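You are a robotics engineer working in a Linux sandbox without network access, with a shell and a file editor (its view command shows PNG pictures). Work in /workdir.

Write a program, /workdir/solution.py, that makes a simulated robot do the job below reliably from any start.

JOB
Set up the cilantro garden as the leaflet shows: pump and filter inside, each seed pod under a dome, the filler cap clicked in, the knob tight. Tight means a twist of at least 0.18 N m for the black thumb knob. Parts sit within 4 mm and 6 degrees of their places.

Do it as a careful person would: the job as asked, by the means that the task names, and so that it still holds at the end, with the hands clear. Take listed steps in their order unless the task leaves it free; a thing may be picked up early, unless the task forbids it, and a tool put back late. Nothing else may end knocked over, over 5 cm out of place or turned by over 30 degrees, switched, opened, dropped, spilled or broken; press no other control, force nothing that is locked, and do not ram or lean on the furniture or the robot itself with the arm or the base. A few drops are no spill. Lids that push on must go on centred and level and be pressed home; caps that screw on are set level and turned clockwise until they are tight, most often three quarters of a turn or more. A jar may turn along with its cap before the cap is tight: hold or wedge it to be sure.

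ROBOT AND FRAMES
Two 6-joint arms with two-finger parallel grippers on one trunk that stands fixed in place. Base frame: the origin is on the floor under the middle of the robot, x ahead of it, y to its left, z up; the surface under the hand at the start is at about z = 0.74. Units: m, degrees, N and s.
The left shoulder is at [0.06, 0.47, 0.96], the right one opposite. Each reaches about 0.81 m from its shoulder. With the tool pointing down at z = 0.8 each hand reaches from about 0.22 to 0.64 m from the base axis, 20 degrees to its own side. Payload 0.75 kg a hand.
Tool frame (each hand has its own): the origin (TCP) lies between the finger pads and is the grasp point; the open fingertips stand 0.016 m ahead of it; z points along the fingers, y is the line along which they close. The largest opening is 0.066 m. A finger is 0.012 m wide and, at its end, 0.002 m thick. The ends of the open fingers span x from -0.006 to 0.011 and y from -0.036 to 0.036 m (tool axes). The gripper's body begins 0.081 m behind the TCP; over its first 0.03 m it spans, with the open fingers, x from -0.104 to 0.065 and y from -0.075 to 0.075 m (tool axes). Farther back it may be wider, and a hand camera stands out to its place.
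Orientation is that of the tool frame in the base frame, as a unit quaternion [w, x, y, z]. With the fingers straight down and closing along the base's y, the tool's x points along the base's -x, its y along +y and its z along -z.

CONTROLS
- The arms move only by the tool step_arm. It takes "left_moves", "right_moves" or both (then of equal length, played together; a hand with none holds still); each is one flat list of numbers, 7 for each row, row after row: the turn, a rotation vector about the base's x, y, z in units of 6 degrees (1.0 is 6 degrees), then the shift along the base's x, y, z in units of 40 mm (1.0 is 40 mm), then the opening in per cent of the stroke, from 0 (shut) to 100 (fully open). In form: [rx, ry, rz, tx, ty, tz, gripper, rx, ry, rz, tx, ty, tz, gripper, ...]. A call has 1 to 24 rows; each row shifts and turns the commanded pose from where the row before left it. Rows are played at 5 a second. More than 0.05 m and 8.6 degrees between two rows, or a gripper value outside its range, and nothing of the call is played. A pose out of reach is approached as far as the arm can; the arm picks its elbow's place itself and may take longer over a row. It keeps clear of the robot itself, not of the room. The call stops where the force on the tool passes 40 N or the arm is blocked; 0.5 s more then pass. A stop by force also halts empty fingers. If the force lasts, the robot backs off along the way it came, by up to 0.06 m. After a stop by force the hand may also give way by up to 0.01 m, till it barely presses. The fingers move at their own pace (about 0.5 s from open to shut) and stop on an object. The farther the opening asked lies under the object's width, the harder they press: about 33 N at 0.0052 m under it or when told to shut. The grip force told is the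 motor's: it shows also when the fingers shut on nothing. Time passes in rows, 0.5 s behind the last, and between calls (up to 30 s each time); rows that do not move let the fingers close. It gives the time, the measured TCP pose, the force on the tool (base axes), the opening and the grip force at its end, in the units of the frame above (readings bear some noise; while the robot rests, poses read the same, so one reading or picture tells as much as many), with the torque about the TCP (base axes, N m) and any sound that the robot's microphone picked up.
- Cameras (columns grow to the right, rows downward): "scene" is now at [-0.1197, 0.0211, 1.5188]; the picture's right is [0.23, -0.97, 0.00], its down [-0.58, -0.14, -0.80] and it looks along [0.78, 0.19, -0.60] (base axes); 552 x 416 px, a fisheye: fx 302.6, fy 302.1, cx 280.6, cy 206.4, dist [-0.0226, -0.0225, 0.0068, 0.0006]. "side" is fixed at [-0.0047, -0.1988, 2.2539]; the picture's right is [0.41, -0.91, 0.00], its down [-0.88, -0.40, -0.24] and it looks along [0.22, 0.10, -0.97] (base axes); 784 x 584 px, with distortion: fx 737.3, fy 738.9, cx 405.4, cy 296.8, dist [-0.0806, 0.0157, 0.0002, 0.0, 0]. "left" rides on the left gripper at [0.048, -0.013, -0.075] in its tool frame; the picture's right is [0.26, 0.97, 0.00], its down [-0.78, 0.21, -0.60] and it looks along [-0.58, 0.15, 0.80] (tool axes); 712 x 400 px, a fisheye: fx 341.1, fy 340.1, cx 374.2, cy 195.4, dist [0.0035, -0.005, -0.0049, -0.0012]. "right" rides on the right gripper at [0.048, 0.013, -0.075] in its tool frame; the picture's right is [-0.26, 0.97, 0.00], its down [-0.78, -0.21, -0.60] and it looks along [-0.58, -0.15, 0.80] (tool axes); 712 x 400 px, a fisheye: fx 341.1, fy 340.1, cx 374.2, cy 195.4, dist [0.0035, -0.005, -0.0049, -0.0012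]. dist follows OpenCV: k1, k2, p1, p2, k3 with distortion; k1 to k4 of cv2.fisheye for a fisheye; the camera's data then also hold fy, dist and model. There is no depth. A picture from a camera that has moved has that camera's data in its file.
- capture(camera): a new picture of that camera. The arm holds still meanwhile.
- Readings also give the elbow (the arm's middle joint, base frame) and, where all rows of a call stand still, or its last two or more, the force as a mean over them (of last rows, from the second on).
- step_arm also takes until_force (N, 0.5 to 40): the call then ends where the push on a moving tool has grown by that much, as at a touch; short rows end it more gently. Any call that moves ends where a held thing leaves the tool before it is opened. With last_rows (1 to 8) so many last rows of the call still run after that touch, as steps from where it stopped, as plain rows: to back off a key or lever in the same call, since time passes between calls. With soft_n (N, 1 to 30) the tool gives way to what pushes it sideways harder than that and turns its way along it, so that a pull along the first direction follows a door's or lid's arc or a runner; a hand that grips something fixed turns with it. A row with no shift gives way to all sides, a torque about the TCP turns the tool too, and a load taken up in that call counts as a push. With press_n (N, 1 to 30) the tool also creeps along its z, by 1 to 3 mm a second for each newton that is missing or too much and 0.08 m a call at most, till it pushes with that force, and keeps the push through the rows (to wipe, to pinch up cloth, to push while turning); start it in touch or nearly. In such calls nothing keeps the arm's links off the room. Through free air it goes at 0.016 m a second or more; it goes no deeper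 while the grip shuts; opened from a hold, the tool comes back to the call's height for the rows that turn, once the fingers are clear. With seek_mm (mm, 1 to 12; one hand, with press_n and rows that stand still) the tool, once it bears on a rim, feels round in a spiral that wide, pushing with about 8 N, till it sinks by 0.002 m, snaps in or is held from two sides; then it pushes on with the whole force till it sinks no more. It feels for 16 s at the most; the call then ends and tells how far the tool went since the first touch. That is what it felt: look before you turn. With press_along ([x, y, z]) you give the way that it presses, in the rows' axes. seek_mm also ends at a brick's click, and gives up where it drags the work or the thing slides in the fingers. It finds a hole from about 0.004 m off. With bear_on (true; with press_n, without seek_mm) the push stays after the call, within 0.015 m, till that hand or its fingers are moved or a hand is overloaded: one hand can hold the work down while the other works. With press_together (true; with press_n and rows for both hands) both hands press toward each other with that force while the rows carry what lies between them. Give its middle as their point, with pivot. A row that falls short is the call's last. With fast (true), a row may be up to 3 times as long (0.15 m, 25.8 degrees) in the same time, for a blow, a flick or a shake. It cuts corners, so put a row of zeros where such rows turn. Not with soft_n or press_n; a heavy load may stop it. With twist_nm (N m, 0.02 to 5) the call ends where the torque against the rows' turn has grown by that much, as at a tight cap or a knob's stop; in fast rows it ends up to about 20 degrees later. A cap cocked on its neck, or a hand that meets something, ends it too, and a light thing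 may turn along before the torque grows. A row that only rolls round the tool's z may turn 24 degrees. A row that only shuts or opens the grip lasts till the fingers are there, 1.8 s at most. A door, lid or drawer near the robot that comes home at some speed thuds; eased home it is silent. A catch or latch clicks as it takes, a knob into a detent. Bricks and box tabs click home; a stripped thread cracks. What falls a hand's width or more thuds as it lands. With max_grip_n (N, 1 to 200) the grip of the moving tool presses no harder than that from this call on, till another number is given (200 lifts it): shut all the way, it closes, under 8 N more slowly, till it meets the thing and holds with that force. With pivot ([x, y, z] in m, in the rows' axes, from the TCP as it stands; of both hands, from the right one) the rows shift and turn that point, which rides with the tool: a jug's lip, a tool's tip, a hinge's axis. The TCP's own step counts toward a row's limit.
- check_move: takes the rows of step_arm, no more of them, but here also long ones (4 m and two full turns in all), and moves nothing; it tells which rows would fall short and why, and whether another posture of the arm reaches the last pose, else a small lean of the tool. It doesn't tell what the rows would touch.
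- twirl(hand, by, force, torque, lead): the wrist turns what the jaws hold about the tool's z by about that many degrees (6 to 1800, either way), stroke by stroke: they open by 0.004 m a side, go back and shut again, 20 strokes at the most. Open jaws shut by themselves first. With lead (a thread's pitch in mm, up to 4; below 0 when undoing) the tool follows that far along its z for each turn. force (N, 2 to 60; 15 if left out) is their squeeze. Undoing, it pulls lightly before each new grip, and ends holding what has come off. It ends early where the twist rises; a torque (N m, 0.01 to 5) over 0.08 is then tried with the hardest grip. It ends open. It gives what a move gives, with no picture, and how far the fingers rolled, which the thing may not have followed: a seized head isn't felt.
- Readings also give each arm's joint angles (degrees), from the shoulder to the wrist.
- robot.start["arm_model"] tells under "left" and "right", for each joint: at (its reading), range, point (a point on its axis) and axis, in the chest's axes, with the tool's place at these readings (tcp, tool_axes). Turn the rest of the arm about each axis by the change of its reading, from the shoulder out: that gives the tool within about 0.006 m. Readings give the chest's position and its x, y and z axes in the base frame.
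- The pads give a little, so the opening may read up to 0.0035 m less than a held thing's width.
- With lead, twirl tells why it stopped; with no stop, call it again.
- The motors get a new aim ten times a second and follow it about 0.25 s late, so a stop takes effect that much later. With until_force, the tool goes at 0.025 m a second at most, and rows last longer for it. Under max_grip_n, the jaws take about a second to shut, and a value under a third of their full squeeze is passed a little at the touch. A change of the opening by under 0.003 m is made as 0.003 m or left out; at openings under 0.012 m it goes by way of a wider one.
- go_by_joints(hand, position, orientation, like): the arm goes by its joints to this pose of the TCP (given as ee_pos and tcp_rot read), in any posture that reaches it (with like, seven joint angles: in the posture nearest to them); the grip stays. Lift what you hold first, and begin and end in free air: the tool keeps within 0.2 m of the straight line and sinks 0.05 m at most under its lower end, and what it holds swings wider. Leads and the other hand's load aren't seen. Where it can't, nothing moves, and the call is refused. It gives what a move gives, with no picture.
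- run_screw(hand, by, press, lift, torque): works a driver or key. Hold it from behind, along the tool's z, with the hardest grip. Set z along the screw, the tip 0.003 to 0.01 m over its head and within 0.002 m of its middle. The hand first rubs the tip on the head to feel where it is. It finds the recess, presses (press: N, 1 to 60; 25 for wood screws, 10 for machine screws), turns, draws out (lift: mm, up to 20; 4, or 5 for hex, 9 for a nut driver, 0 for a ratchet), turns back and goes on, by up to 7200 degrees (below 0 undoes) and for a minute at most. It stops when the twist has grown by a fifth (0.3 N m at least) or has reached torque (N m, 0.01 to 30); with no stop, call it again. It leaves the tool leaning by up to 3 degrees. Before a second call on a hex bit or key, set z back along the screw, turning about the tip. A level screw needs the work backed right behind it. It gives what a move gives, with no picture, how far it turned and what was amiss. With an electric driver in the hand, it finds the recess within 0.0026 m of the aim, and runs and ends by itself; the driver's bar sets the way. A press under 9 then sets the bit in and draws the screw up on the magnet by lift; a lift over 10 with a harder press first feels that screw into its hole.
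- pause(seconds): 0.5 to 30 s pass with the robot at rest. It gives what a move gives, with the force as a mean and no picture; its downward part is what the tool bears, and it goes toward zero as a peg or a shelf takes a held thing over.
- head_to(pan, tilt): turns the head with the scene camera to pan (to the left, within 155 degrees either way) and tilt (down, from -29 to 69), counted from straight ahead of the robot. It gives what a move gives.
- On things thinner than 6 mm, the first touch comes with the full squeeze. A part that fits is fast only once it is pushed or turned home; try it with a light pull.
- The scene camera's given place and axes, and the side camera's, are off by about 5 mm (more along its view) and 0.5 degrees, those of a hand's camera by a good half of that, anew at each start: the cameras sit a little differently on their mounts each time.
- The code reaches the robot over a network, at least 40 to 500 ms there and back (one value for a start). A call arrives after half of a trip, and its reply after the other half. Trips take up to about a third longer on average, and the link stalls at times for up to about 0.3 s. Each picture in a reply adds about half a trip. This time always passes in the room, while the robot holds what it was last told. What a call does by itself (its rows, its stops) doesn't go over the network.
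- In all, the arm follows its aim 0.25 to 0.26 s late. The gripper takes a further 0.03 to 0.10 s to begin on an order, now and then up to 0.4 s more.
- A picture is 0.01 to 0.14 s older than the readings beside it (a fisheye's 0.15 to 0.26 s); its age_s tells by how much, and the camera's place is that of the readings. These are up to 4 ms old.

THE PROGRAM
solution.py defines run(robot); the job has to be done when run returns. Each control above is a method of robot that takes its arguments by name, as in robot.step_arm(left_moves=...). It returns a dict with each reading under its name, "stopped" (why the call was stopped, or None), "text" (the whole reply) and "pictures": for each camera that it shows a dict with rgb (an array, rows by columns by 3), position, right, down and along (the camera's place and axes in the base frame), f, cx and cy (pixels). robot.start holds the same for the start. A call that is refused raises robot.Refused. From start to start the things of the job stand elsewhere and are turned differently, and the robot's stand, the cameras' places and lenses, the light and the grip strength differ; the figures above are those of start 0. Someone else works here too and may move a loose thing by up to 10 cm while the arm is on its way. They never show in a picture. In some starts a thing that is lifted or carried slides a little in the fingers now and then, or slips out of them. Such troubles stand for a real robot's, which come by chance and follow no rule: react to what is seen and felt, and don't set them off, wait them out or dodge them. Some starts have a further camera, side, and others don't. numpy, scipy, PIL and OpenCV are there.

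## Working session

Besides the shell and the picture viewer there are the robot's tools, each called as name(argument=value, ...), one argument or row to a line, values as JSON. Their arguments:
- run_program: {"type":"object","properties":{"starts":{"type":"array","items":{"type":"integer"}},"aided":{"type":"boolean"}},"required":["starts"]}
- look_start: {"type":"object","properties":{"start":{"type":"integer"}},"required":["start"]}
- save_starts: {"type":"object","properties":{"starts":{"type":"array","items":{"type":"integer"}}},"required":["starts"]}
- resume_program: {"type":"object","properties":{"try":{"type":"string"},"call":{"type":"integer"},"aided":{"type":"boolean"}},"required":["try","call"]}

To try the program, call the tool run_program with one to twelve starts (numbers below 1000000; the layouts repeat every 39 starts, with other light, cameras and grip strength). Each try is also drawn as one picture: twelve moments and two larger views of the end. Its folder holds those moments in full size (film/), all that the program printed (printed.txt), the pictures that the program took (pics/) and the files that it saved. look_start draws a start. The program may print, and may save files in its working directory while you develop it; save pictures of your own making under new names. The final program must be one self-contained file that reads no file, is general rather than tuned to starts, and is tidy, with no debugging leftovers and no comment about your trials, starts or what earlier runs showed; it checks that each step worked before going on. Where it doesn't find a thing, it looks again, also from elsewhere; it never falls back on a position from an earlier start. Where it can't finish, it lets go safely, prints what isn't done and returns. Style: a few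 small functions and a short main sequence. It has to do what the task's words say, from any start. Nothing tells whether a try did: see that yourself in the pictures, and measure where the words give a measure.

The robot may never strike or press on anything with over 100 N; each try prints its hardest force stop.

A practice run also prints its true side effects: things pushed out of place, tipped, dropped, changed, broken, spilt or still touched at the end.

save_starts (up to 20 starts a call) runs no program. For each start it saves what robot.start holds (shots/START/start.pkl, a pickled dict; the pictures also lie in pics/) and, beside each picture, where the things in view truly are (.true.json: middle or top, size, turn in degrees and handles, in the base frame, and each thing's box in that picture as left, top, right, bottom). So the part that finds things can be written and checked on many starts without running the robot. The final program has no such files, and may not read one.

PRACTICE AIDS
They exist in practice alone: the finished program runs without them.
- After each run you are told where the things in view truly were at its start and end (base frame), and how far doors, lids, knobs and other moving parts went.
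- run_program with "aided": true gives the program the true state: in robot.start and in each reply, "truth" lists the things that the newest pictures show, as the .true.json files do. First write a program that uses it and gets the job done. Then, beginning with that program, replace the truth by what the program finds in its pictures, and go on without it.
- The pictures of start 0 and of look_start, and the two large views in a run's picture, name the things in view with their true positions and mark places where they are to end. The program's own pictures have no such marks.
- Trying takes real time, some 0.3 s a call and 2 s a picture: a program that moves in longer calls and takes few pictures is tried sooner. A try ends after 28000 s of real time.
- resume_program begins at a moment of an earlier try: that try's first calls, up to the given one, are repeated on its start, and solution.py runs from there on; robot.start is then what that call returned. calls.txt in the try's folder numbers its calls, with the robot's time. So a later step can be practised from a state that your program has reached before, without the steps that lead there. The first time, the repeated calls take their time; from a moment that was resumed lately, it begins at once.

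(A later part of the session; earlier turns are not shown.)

View /workdir/tmp/m.png

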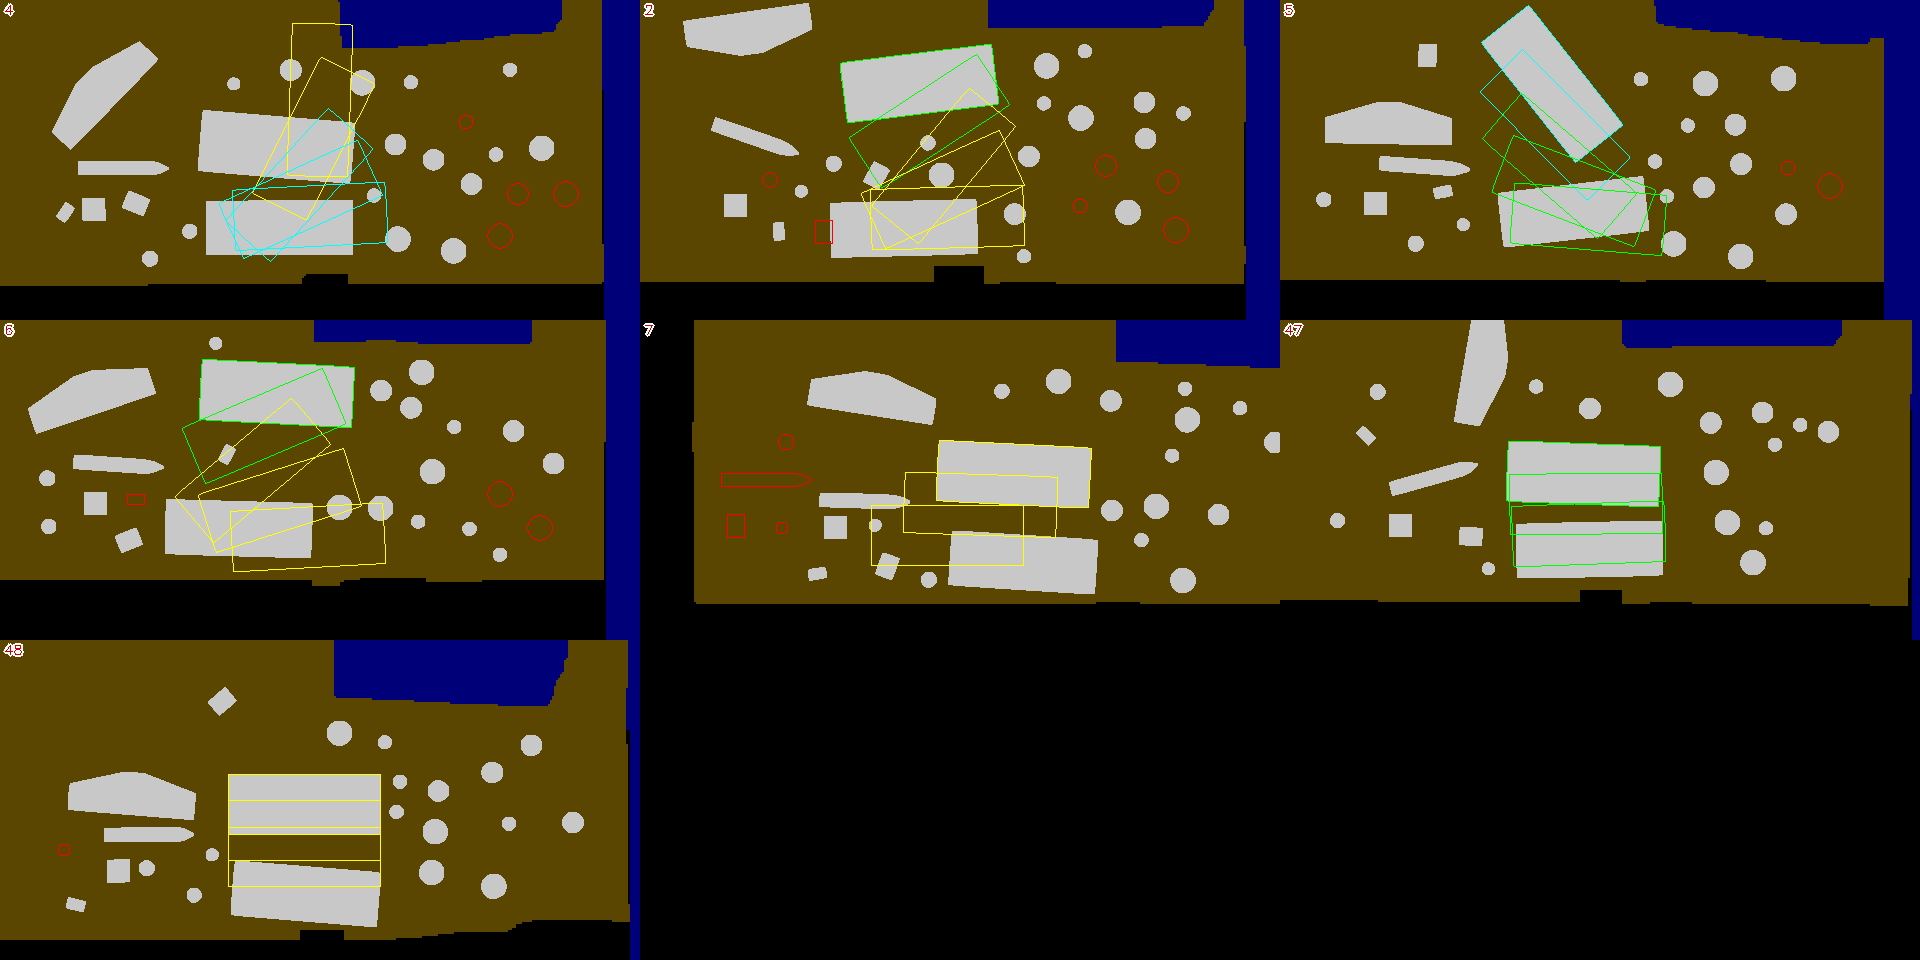

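```bash
cd /workdir/dev; ls -la . src; wc -l src/*; cat src/1_*.py src/2_*.py
```

```text
.:
total 108
drwxr-xr-x 3 agent agent  4096 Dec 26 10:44 .
drwxr-xr-x 8 agent agent  4096 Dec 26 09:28 ..
-rw-r--r-- 1 agent agent  2303 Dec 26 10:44 a.py
-rw-r--r-- 1 agent agent  3255 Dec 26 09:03 base.py
-rw-r--r-- 1 agent agent  3718 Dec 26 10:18 calib.py
-rw-r--r-- 1 agent agent  2062 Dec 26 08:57 cam.py
-rw-r--r-- 1 agent agent   276 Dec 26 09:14 crops.py
-rw-r--r-- 1 agent agent  2150 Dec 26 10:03 dimfit.py
-rw-r--r-- 1 agent agent  2041 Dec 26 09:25 dims.py
-rw-r--r-- 1 agent agent  2303 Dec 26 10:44 dry.py
-rw-r--r-- 1 agent agent  1582 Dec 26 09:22 fing.py
-rw-r--r-- 1 agent agent  2430 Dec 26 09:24 fing2.py
-rw-r--r-- 1 agent agent  1354 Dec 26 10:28 fitdims.py
-rw-r--r-- 1 agent agent   510 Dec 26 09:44 harness.py
-rw-r--r-- 1 agent agent  1905 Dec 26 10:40 lib.py
-rw-r--r-- 1 agent agent  1227 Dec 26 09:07 plot.py
-rw-r--r-- 1 agent agent  1883 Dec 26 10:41 replay.py
-rw-r--r-- 1 agent agent  1892 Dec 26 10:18 shapes.py
drwxr-xr-x 2 agent agent  4096 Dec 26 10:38 src
-rw-r--r-- 1 agent agent  1656 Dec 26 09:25 t1.py
-rw-r--r-- 1 agent agent  1220 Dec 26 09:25 t2.py
-rw-r--r-- 1 agent agent   675 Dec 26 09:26 t3.py
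-rw-r--r-- 1 agent agent  1257 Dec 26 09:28 t4.py
-rw-r--r-- 1 agent agent  1766 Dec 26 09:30 t5.py
-rw-r--r-- 1 agent agent 10715 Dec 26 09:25 vis.py

src:
total 84
drwxr-xr-x 2 agent agent  4096 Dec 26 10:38 .
drwxr-xr-x 3 agent agent  4096 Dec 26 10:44 ..
-rw-r--r-- 1 agent agent  5787 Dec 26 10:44 1_geometry.py
-rw-r--r-- 1 agent agent  4387 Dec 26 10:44 2_parts.py
-rw-r--r-- 1 agent agent 11955 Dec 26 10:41 3_vision.py
-rw-r--r-- 1 agent agent  7155 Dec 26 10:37 4_arm.py
-rw-r--r-- 1 agent agent 14355 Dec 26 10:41 5_world.py
-rw-r--r-- 1 agent agent 10973 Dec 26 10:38 6_moves.py
-rw-r--r-- 1 agent agent  7260 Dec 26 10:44 7_tank.py
-rw-r--r-- 1 agent agent   888 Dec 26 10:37 8_main.py
  136 src/1_geometry.py
   61 src/2_parts.py
  206 src/3_vision.py
  153 src/4_arm.py
  274 src/5_world.py
  252 src/6_moves.py
  147 src/7_tank.py
   21 src/8_main.py
 1250 total
"""Sets up the cilantro garden. Lengths are in m (shapes in mm), angles in degrees, poses are 4 x 4."""
import itertools

import cv2
import numpy as np
from numpy.linalg import inv, norm

TABLE = 0.74


# ---------------------------------------------------------------- geometry

def pose(at=(0, 0, 0), turn=(0, 0, 0)):
    T = np.eye(4)
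    T[:3, :3], T[:3, 3] = cv2.Rodrigues(np.radians(np.array(turn, float)))[0], at
    return T


def spin(axis, angles):
    """Turns about one axis, for one angle or an array of them."""
    a, (i, j) = np.radians(angles), ((1, 2), (2, 0), (0, 1))[axis]
    T = np.tile(np.eye(4), np.shape(a) + (1, 1))
    T[..., i, i] = T[..., j, j] = np.cos(a)
    T[..., j, i], T[..., i, j] = np.sin(a), -np.sin(a)
    return T


def twist(x):
    return pose(x[:3], x[3:])


def untwist(T):
    axis = np.array([T[2, 1] - T[1, 2], T[0, 2] - T[2, 0], T[1, 0] - T[0, 1]])
    return np.r_[T[:3, 3], unit(axis) * np.degrees(np.arctan2(norm(axis), np.trace(T[:3, :3]) - 1))]


def apply(T, points):
    return np.asarray(points) @ T[:3, :3].T + T[:3, 3]


def unit(v):
    return v / (norm(v, axis=-1, keepdims=True) + 1e-15)


def raised(T, height):
    return pose((0, 0, height)) @ T


def heading(T):
    return np.degrees(np.arctan2(T[..., 1, 0], T[..., 0, 0]))


def lean(T):
    return np.degrees(np.arccos(np.clip(T[..., 2, 2], -1, 1)))


def grid(*axes):
    return np.stack(np.meshgrid(*axes, indexing="ij"), -1).reshape(-1, len(axes))


def box(x, y, z0, z1, length, width, solid=True):
    return False, solid, x, y, z0, z1, length / 2, width / 2


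def cone(x, y, z0, z1, bottom, top=None, solid=True):
    return True, solid, x, y, z0, z1, bottom / 2, (top or bottom) / 2


class Shape:
    """A solid made of boxes and cones that are added in turn, or cut away together with all above them."""

    def __init__(self, *pieces, step=2.0, smooth=False):
        self.pieces, self.step, self.smooth = pieces, step, smooth
        self.hulls = [self.creases(*piece)[0] / 1000 for piece in pieces if piece[1]]
        points, ways = np.hstack([self.creases(*piece) for piece in pieces])
        across = np.where(np.abs(ways[:, 2:]) > 0.5, [1.0, 0, 0], [0, 0, 1.0])[:, None]
        turns = (np.arange(8)[:, None] + 0.5) * np.pi / 4
        around = across * np.cos(turns) + np.cross(ways[:, None], across) * np.sin(turns)
        inside = self.distance((points[:, None] + 0.3 * around) / 1000) < 0
        keep = (inside.sum(1) > 0) & (inside.sum(1) < (5 if smooth else 4))
        self.points, self.ways = points[keep] / 1000, ways[keep]
        self.outward = -unit((around * inside[..., None]).sum(1))[keep]
        self.low, self.high = self.points.min(0), self.points.max(0)
        cells = grid(*(np.linspace(a, b, int((b - a) / max(0.0018, step / 2500)) + 2) for a, b in zip(self.low, self.high)))
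        self.skin = cells[np.abs(self.distance(cells) + 0.0006) < 0.0011]
        self.middle = self.skin.mean(0)
        self.radius = norm(self.points - self.middle, axis=1).max()

    def creases(self, is_round, _, x, y, z0, z1, a, b):
        """Points on the edges of one piece, and the ways those edges run."""
        edges = []
        for z, r in ((z0, a), (z1, b)) if is_round else ():
            t = np.linspace(0, 2 * np.pi, int(2 * np.pi * r / self.step) + 8, endpoint=False)
            edges.append([np.c_[x + r * np.cos(t), y + r * np.sin(t), z + 0 * t], np.c_[-np.sin(t), np.cos(t), 0 * t]])
        half = np.array([a, b, (z1 - z0) / 2])
        for axis in () if is_round else range(3):
            count = max(1, int(2 * half[axis] / self.step))
            spots = np.roll(grid((2 * np.arange(count) + 1) / count - 1, (-1, 1), (-1, 1)), axis, 1)
            edges.append([[x, y, (z0 + z1) / 2] + half * spots, 0 * spots + np.eye(3)[axis]])
        return np.hstack(edges)

    def distance(self, points):
        X, Y, Z = np.moveaxis(np.asarray(points, np.float32) * 1000, -1, 0)
        out = np.full(X.shape, 1e4, np.float32)
        for is_round, solid, x, y, z0, z1, a, b in self.pieces:
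            if is_round:
                d = np.sqrt((X - x) ** 2 + (Y - y) ** 2) - (a + (b - a) * np.clip((Z - z0) / (z1 - z0), 0, 1))
            else:
                d = np.maximum(np.abs(X - x) - a, np.abs(Y - y) - b)
            d = np.maximum(d, (np.maximum(z0 - Z, Z - z1) if solid else z0 - Z) - 0.001)
            out = np.minimum(out, d) if solid else np.maximum(out, -d)
        return out / 1000

    def blocks(self, points, ways):
        steps = np.geomspace(0.0008, min(0.16, 2 * self.radius), 56)[:, None]
        return (self.distance(points[:, None] + ways[:, None] * steps) < -1e-4).any(1)

    def outline(self, eye):
        """The edges and the cones' flanks that an eye sees: points, and the ways they run."""
        edges = [[self.points, self.ways, self.outward]]
        for is_round, solid, x, y, z0, z1, a, b in self.pieces:
            e = eye * 1000 - [x, y, z0]
            cos = (a + (b - a) / (z1 - z0) * e[2]) / np.hypot(e[0], e[1])
            for sign in (-1, 1) if is_round and solid and abs(cos) < 1 else ():
                t = np.arctan2(e[1], e[0]) + sign * np.arccos(cos)
                out, count = np.array([np.cos(t), np.sin(t), 0]), max(1, int((z1 - z0) / self.step))
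                flank = (b - a) * out + [0, 0, z1 - z0]
                spots = ([x, y, z0] + a * out + flank * (np.arange(count)[:, None] + 0.5) / count) / 1000
                edges.append([spots, 0 * spots + unit(flank), 0 * spots + out])
        points, ways, outward = np.hstack(edges)
        hidden = self.blocks(points + outward * 1e-4, unit(eye - points))
        if self.smooth:
            hidden |= self.blocks(points + outward * 1e-4, unit(points - eye))
        return points[~hidden], ways[~hidden]


# ---------------------------------------------------------------- the parts

class Kind:
    """A kind of part; all figures are in mm, in its own frame.

    It looks the same at folds turns about its z and lies on the table as rest. It belongs at homes on the
    part of the kind on, sinks by depth into its seat and is either pushed home with push (N) or let go drop
    above it. A grip is a point, the heading of the fingers there (0: they close along y) and the width."""

    def __init__(self, name, colours, folds, shape, on=None, homes=((0, 0, 0),), grips=(), depth=0, push=0, drop=0,
                 squeeze=200, rest=np.eye(4)):
        self.name, self.colours, self.shape, self.on, self.rest = name, colours.split(), shape, on, rest
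        self.turns = spin(2, np.arange(folds) * 360 / folds)
        self.homes = [pose(np.array(home) / 1000) for home in homes]
        self.depth, self.drop, self.push, self.squeeze = depth / 1000, drop / 1000, push, squeeze
        self.grips = [(pose(np.array(at) / 1000, (0, 0, yaw + flip)), width / 1000)
                      for *at, yaw, width in grips for flip in (0, 180)[:1 + folds % 2]]


ROUND = 24
HOLES = (116, -116, 60, -60)
TANK = Kind("tank", "white clear", 1, Shape(
    box(0, 0, 0, 68, 304, 119.6), box(0, 0, 62, 68, 293, 108.8, False), box(0, 0, 13, 62, 281, 108.8, False),
    box(0, 43, 13, 80, 38, 23), box(0, 44.1, 15, 80, 27, 14.7, False), box(0, -15, 13, 24, 76, 42),
    box(-12, -15, 13, 24, 45, 35, False), box(24, -15, 13, 24, 21, 35, False), step=4))
PUMP = Kind("pump", "dark", 2, Shape(box(0, 0, 0, 33, 44, 34), cone(0, 0, 33, 43.5, 9)),
            TANK, [(-12, -15, 13)], [(0, 0, 27, 0, 34), (0, 0, 25, 90, 44)], depth=11, push=8)
FILTER = Kind("filter", "blue", 2, Shape(box(0, 0, 0, 37.3, 20, 34)),
              TANK, [(24, -15, 13)], [(0, 0, 31, 0, 34), (0, 0, 28, 90, 20)], depth=11, push=8)
DECK = Kind("deck", "green", 1, Shape(
    box(0, 0, 0, 7.7, 291, 107), box(0, -7.5, 7.7, 29.3, 12, 48), box(0, 50, 0, 7.7, 40, 40, False),
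    *(cone(x, 8, 0, 7.7, 34.6, solid=False) for x in HOLES),
    cone(-88, -35, 0, 7.7, 16.8, solid=False), cone(88, -35, 0, 7.7, 21.6, solid=False), step=3),
    TANK, [(0, 0, 62)], [(0, -1, 20, 90, 12)], depth=18, push=8)
BASKET = Kind("basket", "dark", ROUND, Shape(
    cone(0, 0, 0, 35, 25, 33.4), cone(0, 0, 35, 43.8, 41), cone(0, 0, 4, 43.8, 20, 27.8, False)),
    DECK, [(x, 8, -27.3) for x in HOLES], [(0, 0, 39, 0, 41)], depth=35, drop=6, squeeze=20)
POD = Kind("pod", "brown", ROUND, Shape(cone(0, 0, 0, 46.5, 20.6, 26.5)),
           DECK, [(x, 8, -24) for x in HOLES], [(0, 0, 40, 0, 26)], depth=41, drop=9, squeeze=15)
DOME = Kind("dome", "clear", ROUND, Shape(
    cone(0, 0, 0, 27, 48.5), cone(0, 0, 27, 31, 48.5, 44), cone(0, 0, 31, 35, 44, 33), cone(0, 0, 35, 38, 33, 16),
    smooth=True), DECK, [(x, 8, 7.7) for x in HOLES], [(0, 0, 16, 0, 48.5)], depth=16, drop=2, squeeze=15)
GAUGE = Kind("gauge", "red", ROUND, Shape(cone(0, 0, 0, 41, 16), cone(0, 0, 41, 55, 24)),
             DECK, [(-88, -35, -33.3)], [(0, 0, 49, 0, 24)], depth=41, push=6, drop=4)
CAP = Kind("cap", "blue", ROUND, Shape(cone(0, 0, 0, 7.5, 20), cone(0, 0, 7.5, 18.5, 28.2)),
           DECK, [(88, -35, 0.2)], [(0, 0, 16, 0, 28)], depth=7.5, push=20)
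POST = Kind("post", "white clear", 2, Shape(
    box(0, 0, 0, 150, 26.2, 14), box(0, 0, 150, 164.3, 18.2, 10), cone(0, 0, 164.3, 179, 5), step=3),
    TANK, [(0, 44.1, 15)], [(0, y, z, yaw, 26) for y in (-3, 3) for z in (95, 115) for yaw in (90,)], depth=65, push=10,
    rest=pose((0, 0, 0.007), (90, 0, 0)))
LAMP = Kind("lamp", "white", 1, Shape(
    box(0, -42.5, 0, 11.5, 251, 51), box(0, -1.3, 0, 13.8, 44.5, 31.4), box(0, 0, 0, 13.8, 19.2, 11, False), step=3),
    POST, [(0, 0, 150)], [(0, -5, 9.5, 90, 44.5), (-40, -42.5, 9, 0, 51), (40, -42.5, 9, 0, 51)], depth=29, push=8)
KNOB = Kind("knob", "dark", ROUND, Shape(cone(0, 0, 0, 5, 21), cone(0, 0, 5, 15.5, 30)),
            LAMP, [(0, 0, 13.8)], [(0, 0, 10, 0, 30)], depth=15, push=5)
BLOCK = Kind("block", "tan", 4, Shape(box(0, 0, 0, 24, 44, 44), cone(0, 0, 3, 24, 18, solid=False)))
PLATE = Kind("plate", "", 1, Shape(box(0, 0, 0, 45, 360, 1200), step=50))
KINDS = [(DECK,), (TANK,), (LAMP,), (POST,), (GAUGE,), (FILTER, CAP), (PUMP, BASKET, KNOB), (POD,), (DOME,), (BLOCK,)]
STEPS = [PUMP, FILTER, DECK, BASKET, POD, DOME, GAUGE, CAP, POST, LAMP, KNOB]
```

```bash
cd /workdir/dev; cat src/3_*.py src/4_*.py
```

```text
# ---------------------------------------------------------------- pictures

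# Colours against the table's wood, as logarithms of red / green, green / blue and green.
TONES = [("wood", 0, 0, 0), ("wood", 0.01, -0.02, -0.25), ("wood", 0, 0, 0.17), ("wood", -0.08, -0.08, 0.2),
         ("wood", 0.02, 0.02, -0.45), ("tan", -0.06, 0.01, 0.3), ("tan", -0.01, 0.11, -0.2),
         ("white", -0.26, -0.3, 0.65), ("white", -0.26, -0.32, 0.3), ("white", -0.28, -0.3, 1),
         ("clear", -0.21, -0.17, 0.25), ("dark", -0.2, -0.28, -0.55), ("dark", -0.16, -0.22, -1),
         ("dark", -0.19, -0.24, -0.2), ("brown", -0.05, -0.13, -0.45), ("brown", -0.05, -0.14, -0.1),
         ("red", 0.7, -0.25, -0.4),
         ("green", -0.65, 0.15, 0.38), ("green", -0.5, 0.12, 0),
         ("blue", -0.55, -0.75, 0), ("blue", -0.42, -0.55, -0.5), ("blue", -0.33, -0.47, 0.05)]


class View:
    """One fisheye picture, the pose of its camera and the mask of what is not covered."""

    def __init__(self, picture):
        self.lens, self.rgb = picture, picture["rgb"]
        self.pose = np.eye(4)
        self.pose[:3] = np.c_[picture["right"], picture["down"], picture["along"], picture["position"]]
        self.pose = twist(untwist(self.pose))
        self.height, self.width = self.rgb.shape[:2]
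        self.soft = cv2.GaussianBlur(self.rgb.astype(np.float32), (0, 0), 0.9)
        vivid = self.soft - 0.4 * self.soft.mean(2, keepdims=True)
        self.slopes = [cv2.Sobel(vivid, cv2.CV_32F, *way, scale=1 / 8) for way in ((1, 0), (0, 1))]
        self.grain = float(np.median(norm(self.slopes[0][::3, ::3], axis=2)))
        self.free = np.zeros((self.height, self.width), np.uint8)
        cv2.circle(self.free, (int(picture["cx"]), int(picture["cy"])), int(1.04 * picture["f"]), 1, -1)
        self.free[:3] = self.free[-3:] = self.free[:, :3] = self.free[:, -3:] = 0
        self.edge_maps = self.tones = None

    def warp(self, angle):
        return np.polyval([*self.lens["dist"][::-1], 1], np.minimum(angle ** 2, 1.7))

    def project(self, points):
        x, y, z = np.moveaxis(apply(inv(self.pose), points), -1, 0)
        radius = np.hypot(x, y) + 1e-12
        angle = np.arctan2(radius, z)
        scale, lens = angle * self.warp(angle) / radius, self.lens
        return np.stack([lens["cx"] + lens["f"] * x * scale, lens["cy"] + lens["fy"] * y * scale], -1)

    def ground(self, pixels, z):
        """Where the rays of these pixels meet the height z."""
        flat = (np.asarray(pixels, float) - [self.lens["cx"], self.lens["cy"]]) / [self.lens["f"], self.lens["fy"]]
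        angle = radius = norm(flat, axis=-1, keepdims=True)
        for _ in range(6):
            angle = radius / self.warp(angle)
        rays = np.concatenate([unit(flat) * np.sin(angle), np.cos(angle)], -1) @ self.pose[:3, :3].T
        return self.pose[:3, 3] + rays * (z - self.pose[2, 3]) / np.minimum(rays[..., 2:], -0.01)

    def sample(self, image, pixels):
        flat = np.asarray(pixels, np.float32).reshape(-1, 2)
        rows = np.resize(flat, (len(flat) // 512 + 1, 512, 2))
        values = cv2.remap(image, rows, None, cv2.INTER_LINEAR).reshape(-1, *image.shape[2:])
        return values[:len(flat)].reshape(np.shape(pixels)[:-1] + image.shape[2:])

    def coloured(self, *names):
        """The mask of the pixels that have one of these colours."""
        if self.tones is None:
            logs = np.log(self.soft + 8)
            warmth = logs[..., 0] - logs[..., 2]
            warm = (self.free > 0) & (warmth > 0.35) & (logs[..., 0] - logs[..., 1] < 0.5) & (logs[..., 1] > 4)
            usual = np.median(logs[warm], 0) if warm.sum() > 2000 else np.log([128, 98, 72])
            wood = np.float32((self.free > 0) & (np.abs(warmth - usual[0] + usual[2]) < 0.2) & (logs[..., 1] > usual[1] - 0.45))[..., None]
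            near = cv2.blur(cv2.blur(np.dstack([logs * wood, wood]), (61, 61)), (61, 61))
            r, g, b = np.moveaxis(logs - (near[..., :3] + 0.002 * usual) / (near[..., 3:] + 0.002), -1, 0)
            self.tones = np.argmin([np.float32((r - g - x) ** 2 + (g - b - y) ** 2 + 0.16 * (g - z) ** 2)
                                    for _, x, y, z in TONES], 0).astype(np.uint8)
        return np.uint8([tone[0] in names for tone in TONES])[self.tones]

    def silhouette(self, shape, T):
        mask, eye = np.zeros_like(self.free), self.pose[:3, 3]
        for points in shape.hulls:
            rays = apply(T, points) - eye
            rays = unit(rays[cv2.convexHull(np.float32(rays[:, :2] / np.minimum(rays[:, 2:], -0.005)), returnPoints=False)])
            rim = rays + (np.roll(rays, -1, 0) - rays) * np.arange(8)[:, None] / 8
            cv2.fillPoly(mask, [np.int32(self.project(eye + rim.reshape(-1, 3)) * 4)], 1, shift=2)
        return mask

    def cover(self, corners):
        """Masks out the convex body with these corners."""
        share = np.linspace(0, 1, 7 if len(corners) < 20 else 1)[:, None, None, None]
        points = corners if len(share) == 1 else corners[:, None] * share + corners * (1 - share)
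        hull = cv2.convexHull(np.clip(self.project(points.reshape(-1, 3)), -2000, 2000).astype(np.int32))
        cv2.fillConvexPoly(self.free, hull, 0)
        cv2.polylines(self.free, [hull], True, 0, 7)

    def contrast(self, gx, gy, a, b):
        """How plainly (0 to 1) an edge with the normal (a, b) shows in these slopes."""
        across, along = gx * a + gy * b, gy * a - gx * b
        g = np.sqrt(np.einsum("...i,...i", across, across)) - np.sqrt(np.einsum("...i,...i", along, along))
        return np.maximum(g, 0) / (np.abs(g) + 4 * self.grain)

    def normals(self, points, ways):
        pixels = self.project(points)
        way = unit(self.project(points + ways * 1e-4) - pixels)
        return pixels, np.c_[-way[:, 1], way[:, 0]]

    def rates(self, points, frame):
        """The shift in pixels of the points for each unit of a twist in this frame."""
        axes = frame[:3, :3].T
        moves = np.concatenate([axes + 0 * points[:, None],
                                np.cross(np.radians(axes), (points - frame[:3, 3])[:, None]) * 1000], 1)
        shifts = self.project(points[:, None] + moves * 1e-5) - self.project(points)[:, None]
        return np.swapaxes(shifts, 1, 2) * ([1e5] * 3 + [1e2] * 3)

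    def nearest_edges(self, pixels, normals, reach):
        """How far along each normal the picture has an edge, and how plain that is."""
        steps = np.arange(-reach - 0.5, reach + 0.6, 0.5)
        line = pixels[:, None] + normals[:, None] * steps[:, None]
        g = self.contrast(*(self.sample(s, line) for s in self.slopes), *normals.T[..., None, None])
        peaks = g[:, 1:-1] * (g[:, 1:-1] >= g[:, :-2]) * (g[:, 1:-1] > g[:, 2:])
        i, k = np.arange(len(g)), np.argmax(peaks * np.exp(-(steps[1:-1] / reach) ** 2), 1)
        a, b, c = g[i, k], g[i, k + 1], g[i, k + 2]
        offsets = steps[k + 1] + 0.25 * np.clip((a - c) / (a - 2 * b + c - 1e-6), -1, 1)
        return offsets, np.clip(2 * peaks[i, k] - 0.4, 0, 1)

    def search(self, points, ways, frame, span, fine=2.0):
        """The twist within span that lays these edges best on the picture's."""
        if self.edge_maps is None:
            turns = np.arange(8, dtype=np.float32) * np.pi / 8
            self.edge_maps = np.array([np.where(self.free, cv2.GaussianBlur(self.contrast(
                *self.slopes, np.cos(t), np.sin(t)), (0, 0), 0.8), 0.15) for t in turns], np.float32)
        some = np.linspace(0, len(points) - 1, min(200, len(points))).astype(int)
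        (pixels, normals), rates = self.normals(points[some], ways[some]), self.rates(points[some], frame)
        counts = np.ceil(np.array(span) * np.sqrt((rates ** 2).sum(1).mean(0)) / fine).astype(int)
        twists = grid(*(np.linspace(-a, a, 2 * n + 1) for a, n in zip(span, counts)))
        kinds, scores = np.round(np.arctan2(normals[:, 1], normals[:, 0]) * 8 / np.pi).astype(int) % 8, []
        for batch in np.array_split(twists, len(twists) // 2000 + 1):
            u, v = (np.clip(batch @ rates[:, k].T + pixels[:, k] + 0.5, 0, size - 1).astype(int)
                    for k, size in enumerate((self.width, self.height)))
            scores.append(self.edge_maps[kinds, v, u].mean(1))
        return twists[np.argmax(np.concatenate(scores))]

    def edges(self, shape, T, hidden=None):
        """The edges of a shape at T that should show, in the base frame."""
        points, ways = shape.outline(apply(inv(T), self.pose[:3, 3]))
        points, ways = apply(T, points), ways @ T[:3, :3].T
        shown = self.sample(self.free, self.project(points)) > 0
        if hidden:
            shown[shown] = ~hidden(points[shown], self.pose[:3, 3])
        return points[shown], ways[shown]

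    def fit(self, shape, T, doubt, span=None, hidden=None, frame=None, reaches=(4, 3, 2, 2, 1.5)):
        """Moves a shape onto its edges in the picture, by a twist in frame that stays near doubt.

        Gives the pose, the share of its edges that were found and the information matrix."""
        frame = pose(T[:3, 3]) if frame is None else frame
        prior, x = (np.array(doubt) + 1e-7) ** -2, np.zeros(6)
        for k, reach in enumerate(((None,) if span else ()) + reaches):
            move = frame @ twist(x) @ inv(frame)
            if k in (0, 1 if span else 0, 3):
                points, ways = self.edges(shape, move @ T, hidden)
                points, ways = apply(inv(move), points), ways @ move[:3, :3]
            if len(points) < 12:
                return T, 0.0, np.zeros((6, 6))
            if reach is None:
                x = self.search(points, ways, frame, span)
                continue
            pixels, normals = self.normals(apply(move, points), ways @ move[:3, :3].T)
            offsets, plain = self.nearest_edges(pixels, normals, reach)
            J, step = np.einsum("ni,nij->nj", normals, self.rates(apply(move, points), frame @ pose(x[:3]))), np.zeros(6)
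            for _ in range(4):
                weighted = J.T * plain / (4 + ((offsets - J @ step) * 6 / reach) ** 2)
                step = np.linalg.solve(weighted @ J + np.diag(prior), weighted @ offsets - prior * x)
            x = x + step
        return frame @ twist(x) @ inv(frame) @ T, np.mean(plain * (np.abs(offsets - J @ step) < 1)), weighted @ J


FINGER_EDGE = np.array([[14.8, 17.8, -19], [8.4, 0.15, 16.5], [-1.7, -0.15, 15.5], [-16.3, 4.1, -25.1]]) / 1000
FINGER = np.array([[8.4, 0, 16.5], [-1.7, 0, 15.5], [8.4, 2, 16.5], [-1.7, 2, 15.5],
                   [20, 5, -38], [-25, 6.5, -50], [20, 33, -48], [-25, 30, -50]]) / 1000
KNUCKLE = np.array([[x, y, z] for y in (6, 33) for x, z in (
    (19, -39), (27, -42), (31, -47), (30, -55), (20, -60), (24, -80), (-25, -80), (-25, -50))]) / 1000


def both_fingers(points, gap):
    return [(points + [0, gap / 2, 0]) * [1, sign, 1] for sign in (-1, 1)]


class FingerEdges:
    def __init__(self, gap):
        corners = np.array(both_fingers(FINGER_EDGE, gap))
        sides = np.diff(corners, axis=1)[:, :, None]
        self.points = (corners[:, :-1, None] + sides * np.linspace(0.1, 0.9, 16)[:, None]).reshape(-1, 3)
        self.ways = np.repeat(unit(sides), 16, 2).reshape(-1, 3)

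    def outline(self, _):
        return self.points, self.ways


def nominal_mount(side):
    s = SIGN[side]
    return twist(untwist(np.array([[0.2563 * s, -0.7756, -0.5769, 0.0483], [0.9666, 0.2059 * s, 0.1526 * s, -0.0128 * s],
                                   [0, -0.5967, 0.8025, -0.0745], [0, 0, 0, 1]])))


def true_mount(picture, side, gap):
    """The hand camera's pose in the frame of the fingers, from where they show in its picture."""
    view = View(picture)
    view.pose = nominal_mount(side)
    fingers, _, _ = view.fit(FingerEdges(gap), np.eye(4), [0.004] * 3 + [0.3] * 3, [0.009] * 3 + [0] * 3,
                             frame=pose(view.pose[:3, 3]), reaches=(3, 2, 2, 1.5))
    return inv(fingers) @ view.pose


# ---------------------------------------------------------------- arms

SIGN = {"left": 1, "right": -1}
UPPER_ARM, FOREARM, WRIST = np.array([0.0595, 0, 0.3]), 0.3, 0.2
LOWEST = np.array([-130, -95, 14, -110, 12, -168])
HIGHEST = np.array([130, 66, 165, 110, 120, 168])
FRICTION = np.array([0.22, 0.65, 0.3, 0.08, 0.08, 0.2])
DOUBT = np.array([0.8] * 3 + [2.0] * 3 + [0.001] * 3 + [0.3] * 3 + [0.002] * 3)
OPEN = 0.066
PAD = pose((0.003, 0, 0.011))
BODY = np.vstack([grid((-35, 0, 35), np.linspace(-75, 75, 7), (-81, -115)),
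                  grid((-104, -80, -55), (-35, -12, 12, 35), (-81, -110, -140)),
                  grid((45, 65), (-30, 0, 30), (-65, -90, -115)),
                  grid((-40, 0, 40), (-40, 0, 40), (-150, -190, -230))]) / 1000


def shoulder(side):
    return np.array([0.06, 0.47 * SIGN[side], 0.96])


def forward(side, q):
    waist = spin(2, q[..., 0])
    forearm = waist @ spin(1, q[..., 1] + q[..., 2])
    T = forearm @ spin(2, q[..., 3]) @ spin(1, q[..., 4]) @ spin(2, q[..., 5])
    elbow = shoulder(side) + (waist @ spin(1, q[..., 1]))[..., :3, :3] @ UPPER_ARM
    T[..., :3, 3] = elbow + forearm[..., :3, 2] * FOREARM + T[..., :3, 2] * WRIST
    return T


def backward(side, T):
    x, y, z = np.moveaxis(T[..., :3, 3] - T[..., :3, 2] * WRIST - shoulder(side), -1, 0)
    upper, offset = norm(UPPER_ARM), np.arctan2(UPPER_ARM[0], UPPER_ARM[2])
    bend = np.arccos(np.clip((x * x + y * y + z * z - upper ** 2 - FOREARM ** 2) / (2 * upper * FOREARM), -1, 1))
    slope = np.arctan2(np.hypot(x, y), z) - np.arctan2(FOREARM * np.sin(bend), upper + FOREARM * np.cos(bend))
    q = np.degrees([np.arctan2(y, x), slope - offset, bend + offset])
    W = spin(1, -q[1] - q[2]) @ spin(2, -q[0]) @ T
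    wrist = np.degrees([np.arctan2(W[..., 1, 2], W[..., 0, 2]), np.radians(lean(W)),
                        np.arctan2(W[..., 2, 1], -W[..., 2, 0])])
    return np.moveaxis(np.concatenate([q, wrist]), 0, -1)


def down(at, yaw=0, pitch=0):
    """The tool pointing down at a place, its fingers swung out by pitch toward the direction yaw."""
    return pose(at) @ spin(2, yaw) @ spin(1, 180 - np.asarray(pitch))


def hand_points(gap):
    """Points all over the gripper, in the tool's frame."""
    tip, base = (np.vstack([c, (c + c[[1, 3, 0, 2]]) / 2]) for c in (FINGER[:4], FINGER[4:]))
    finger = tip + (base - tip) * np.linspace(0, 1, 10)[:, None, None]
    return np.vstack(both_fingers(np.vstack([*finger, KNUCKLE]), gap) + [BODY])


def carried(T, points):
    """The points at each of many poses."""
    return points @ np.swapaxes(T[..., :3, :3], -1, -2) + T[..., None, :3, 3]


class Arm:
    """One arm, with the errors of its readings: six joint offsets, a tool offset and a base offset."""

    def __init__(self, robot, side):
        self.robot, self.side = robot, side
        self.errors, self.doubt, self.lead = np.zeros(15), DOUBT, np.zeros(6)
        self.opening, self.parked = 100.0, True
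        self.load = self.held = self.width = None
        self.note(robot.start)
        self.mount = true_mount(robot.start["pictures"][side], side, self.gap)

    def note(self, reply):
        w, *axis = reply[self.side + "_tcp_rot"]
        turn = unit(np.array(axis)) * 2 * np.degrees(np.arctan2(norm(axis), w))
        self.q = backward(self.side, pose(reply[self.side + "_ee_pos"], turn))
        self.gap, self.reply = reply[self.side + "_finger_gap"], reply
        self.force = np.array(reply.get(self.side + "_mean force") or reply[self.side + "_force"])
        return reply

    def hand(self, q=None, errors=None):
        """Where the tool truly is at these joint readings."""
        q, e = self.q if q is None else q, self.errors if errors is None else errors
        return pose(e[12:]) @ forward(self.side, q + e[:6]) @ twist(e[6:12])

    def camera(self, q, errors=None):
        return self.hand(q, errors) @ self.mount

    def joints(self, T):
        e = self.errors
        return backward(self.side, pose(-e[12:]) @ T @ inv(twist(e[6:12]))) - e[:6]

    def play(self, path, **options):
        """Plays joint places as rows. A joint's aim leads it by its friction, so that it arrives."""
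        last, aim, rows = self.q, forward(self.side, self.q + self.lead), []
        for q in path:
            moved = np.abs(q - last) > np.where((q - last) * self.lead > 0, 0, 0.03 + FRICTION / 5)
            self.lead, last = np.where(moved, np.sign(q - last) * FRICTION, self.lead), np.where(moved, q, last)
            new = forward(self.side, last + self.lead)
            rows.append([*untwist(new @ inv(aim))[3:] / 6, *(new - aim)[:3, 3] / 0.04, self.opening])
            aim = new
        return self.send(rows, **options)

    def send(self, rows, **options):
        for k in range(0, len(rows), 24):
            moves = {self.side + "_moves": [float(x) for x in np.ravel(rows[k:k + 24])]}
            if self.note(self.robot.step_arm(**moves, **options))["stopped"]:
                break
        return self.reply["stopped"]

    def rows(self, way, pace=0.04):
        """The joint places way(0) to way(1) in steps of at most pace, easing off at the end."""
        shares = np.linspace(0, 1, 25)
        T = forward(self.side, np.array([way(t) for t in shares]))
        steps = [max(norm((b - a)[:3, 3]) / pace, norm(untwist(inv(a) @ b)[3:]) / 7) for a, b in zip(T, T[1:])]
        length = np.r_[0, np.cumsum(steps)]
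        marks = np.linspace(0, length[-1], int(length[-1]) + 2)[1:]
        if length[-1] * pace > 0.02:
            marks = np.r_[marks[:-1], length[-1] - 0.2 * marks[0], length[-1]]
        return [way(t) for t in np.interp(marks, length, shares)]

    def straight(self, start, end, pace=0.025):
        x = untwist(inv(start) @ end)
        return self.rows(lambda t: self.joints(start @ twist(x * t)), pace)

    def curved(self, start, end):
        """The way by the joints between two poses, which does not sag between them."""
        first, last = self.joints(start), self.joints(end)

        def way(t):
            T = self.hand(first + (last - first) * t)
            return self.joints(raised(T, max(0, start[2, 3] + (end - start)[2, 3] * t - T[2, 3])))
        return self.rows(way)

    def line(self, *poses, pace=0.025, **options):
        return self.play(sum((self.straight(a, b, pace) for a, b in zip((self.hand(),) + poses, poses)), []), **options)

    def settle(self, T, within=0.001, tries=3):
        for _ in range(tries):
            now = self.hand()
            if norm((T - now)[:3, 3] * [1, 1, 0.6]) < within and norm(untwist(inv(now) @ T)[3:]) < within * 800:
                break
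            self.line(T)

    def shift(self, way, count=1, **options):
        """Moves the aim by this much, wherever the tool has got to."""
        return self.send([[0, 0, 0, *np.array(way) / count / 0.04, self.opening]] * count, **options)

    def spread(self, gap, **options):
        self.opening = float(np.clip(100 * gap / OPEN, 0, 100))
        return self.shift((0, 0, 0), **options)

    def press(self, force, count=5, **options):
        return self.shift((0, 0, 0), count, press_n=force, press_along=[0, 0, -1], **options)
```

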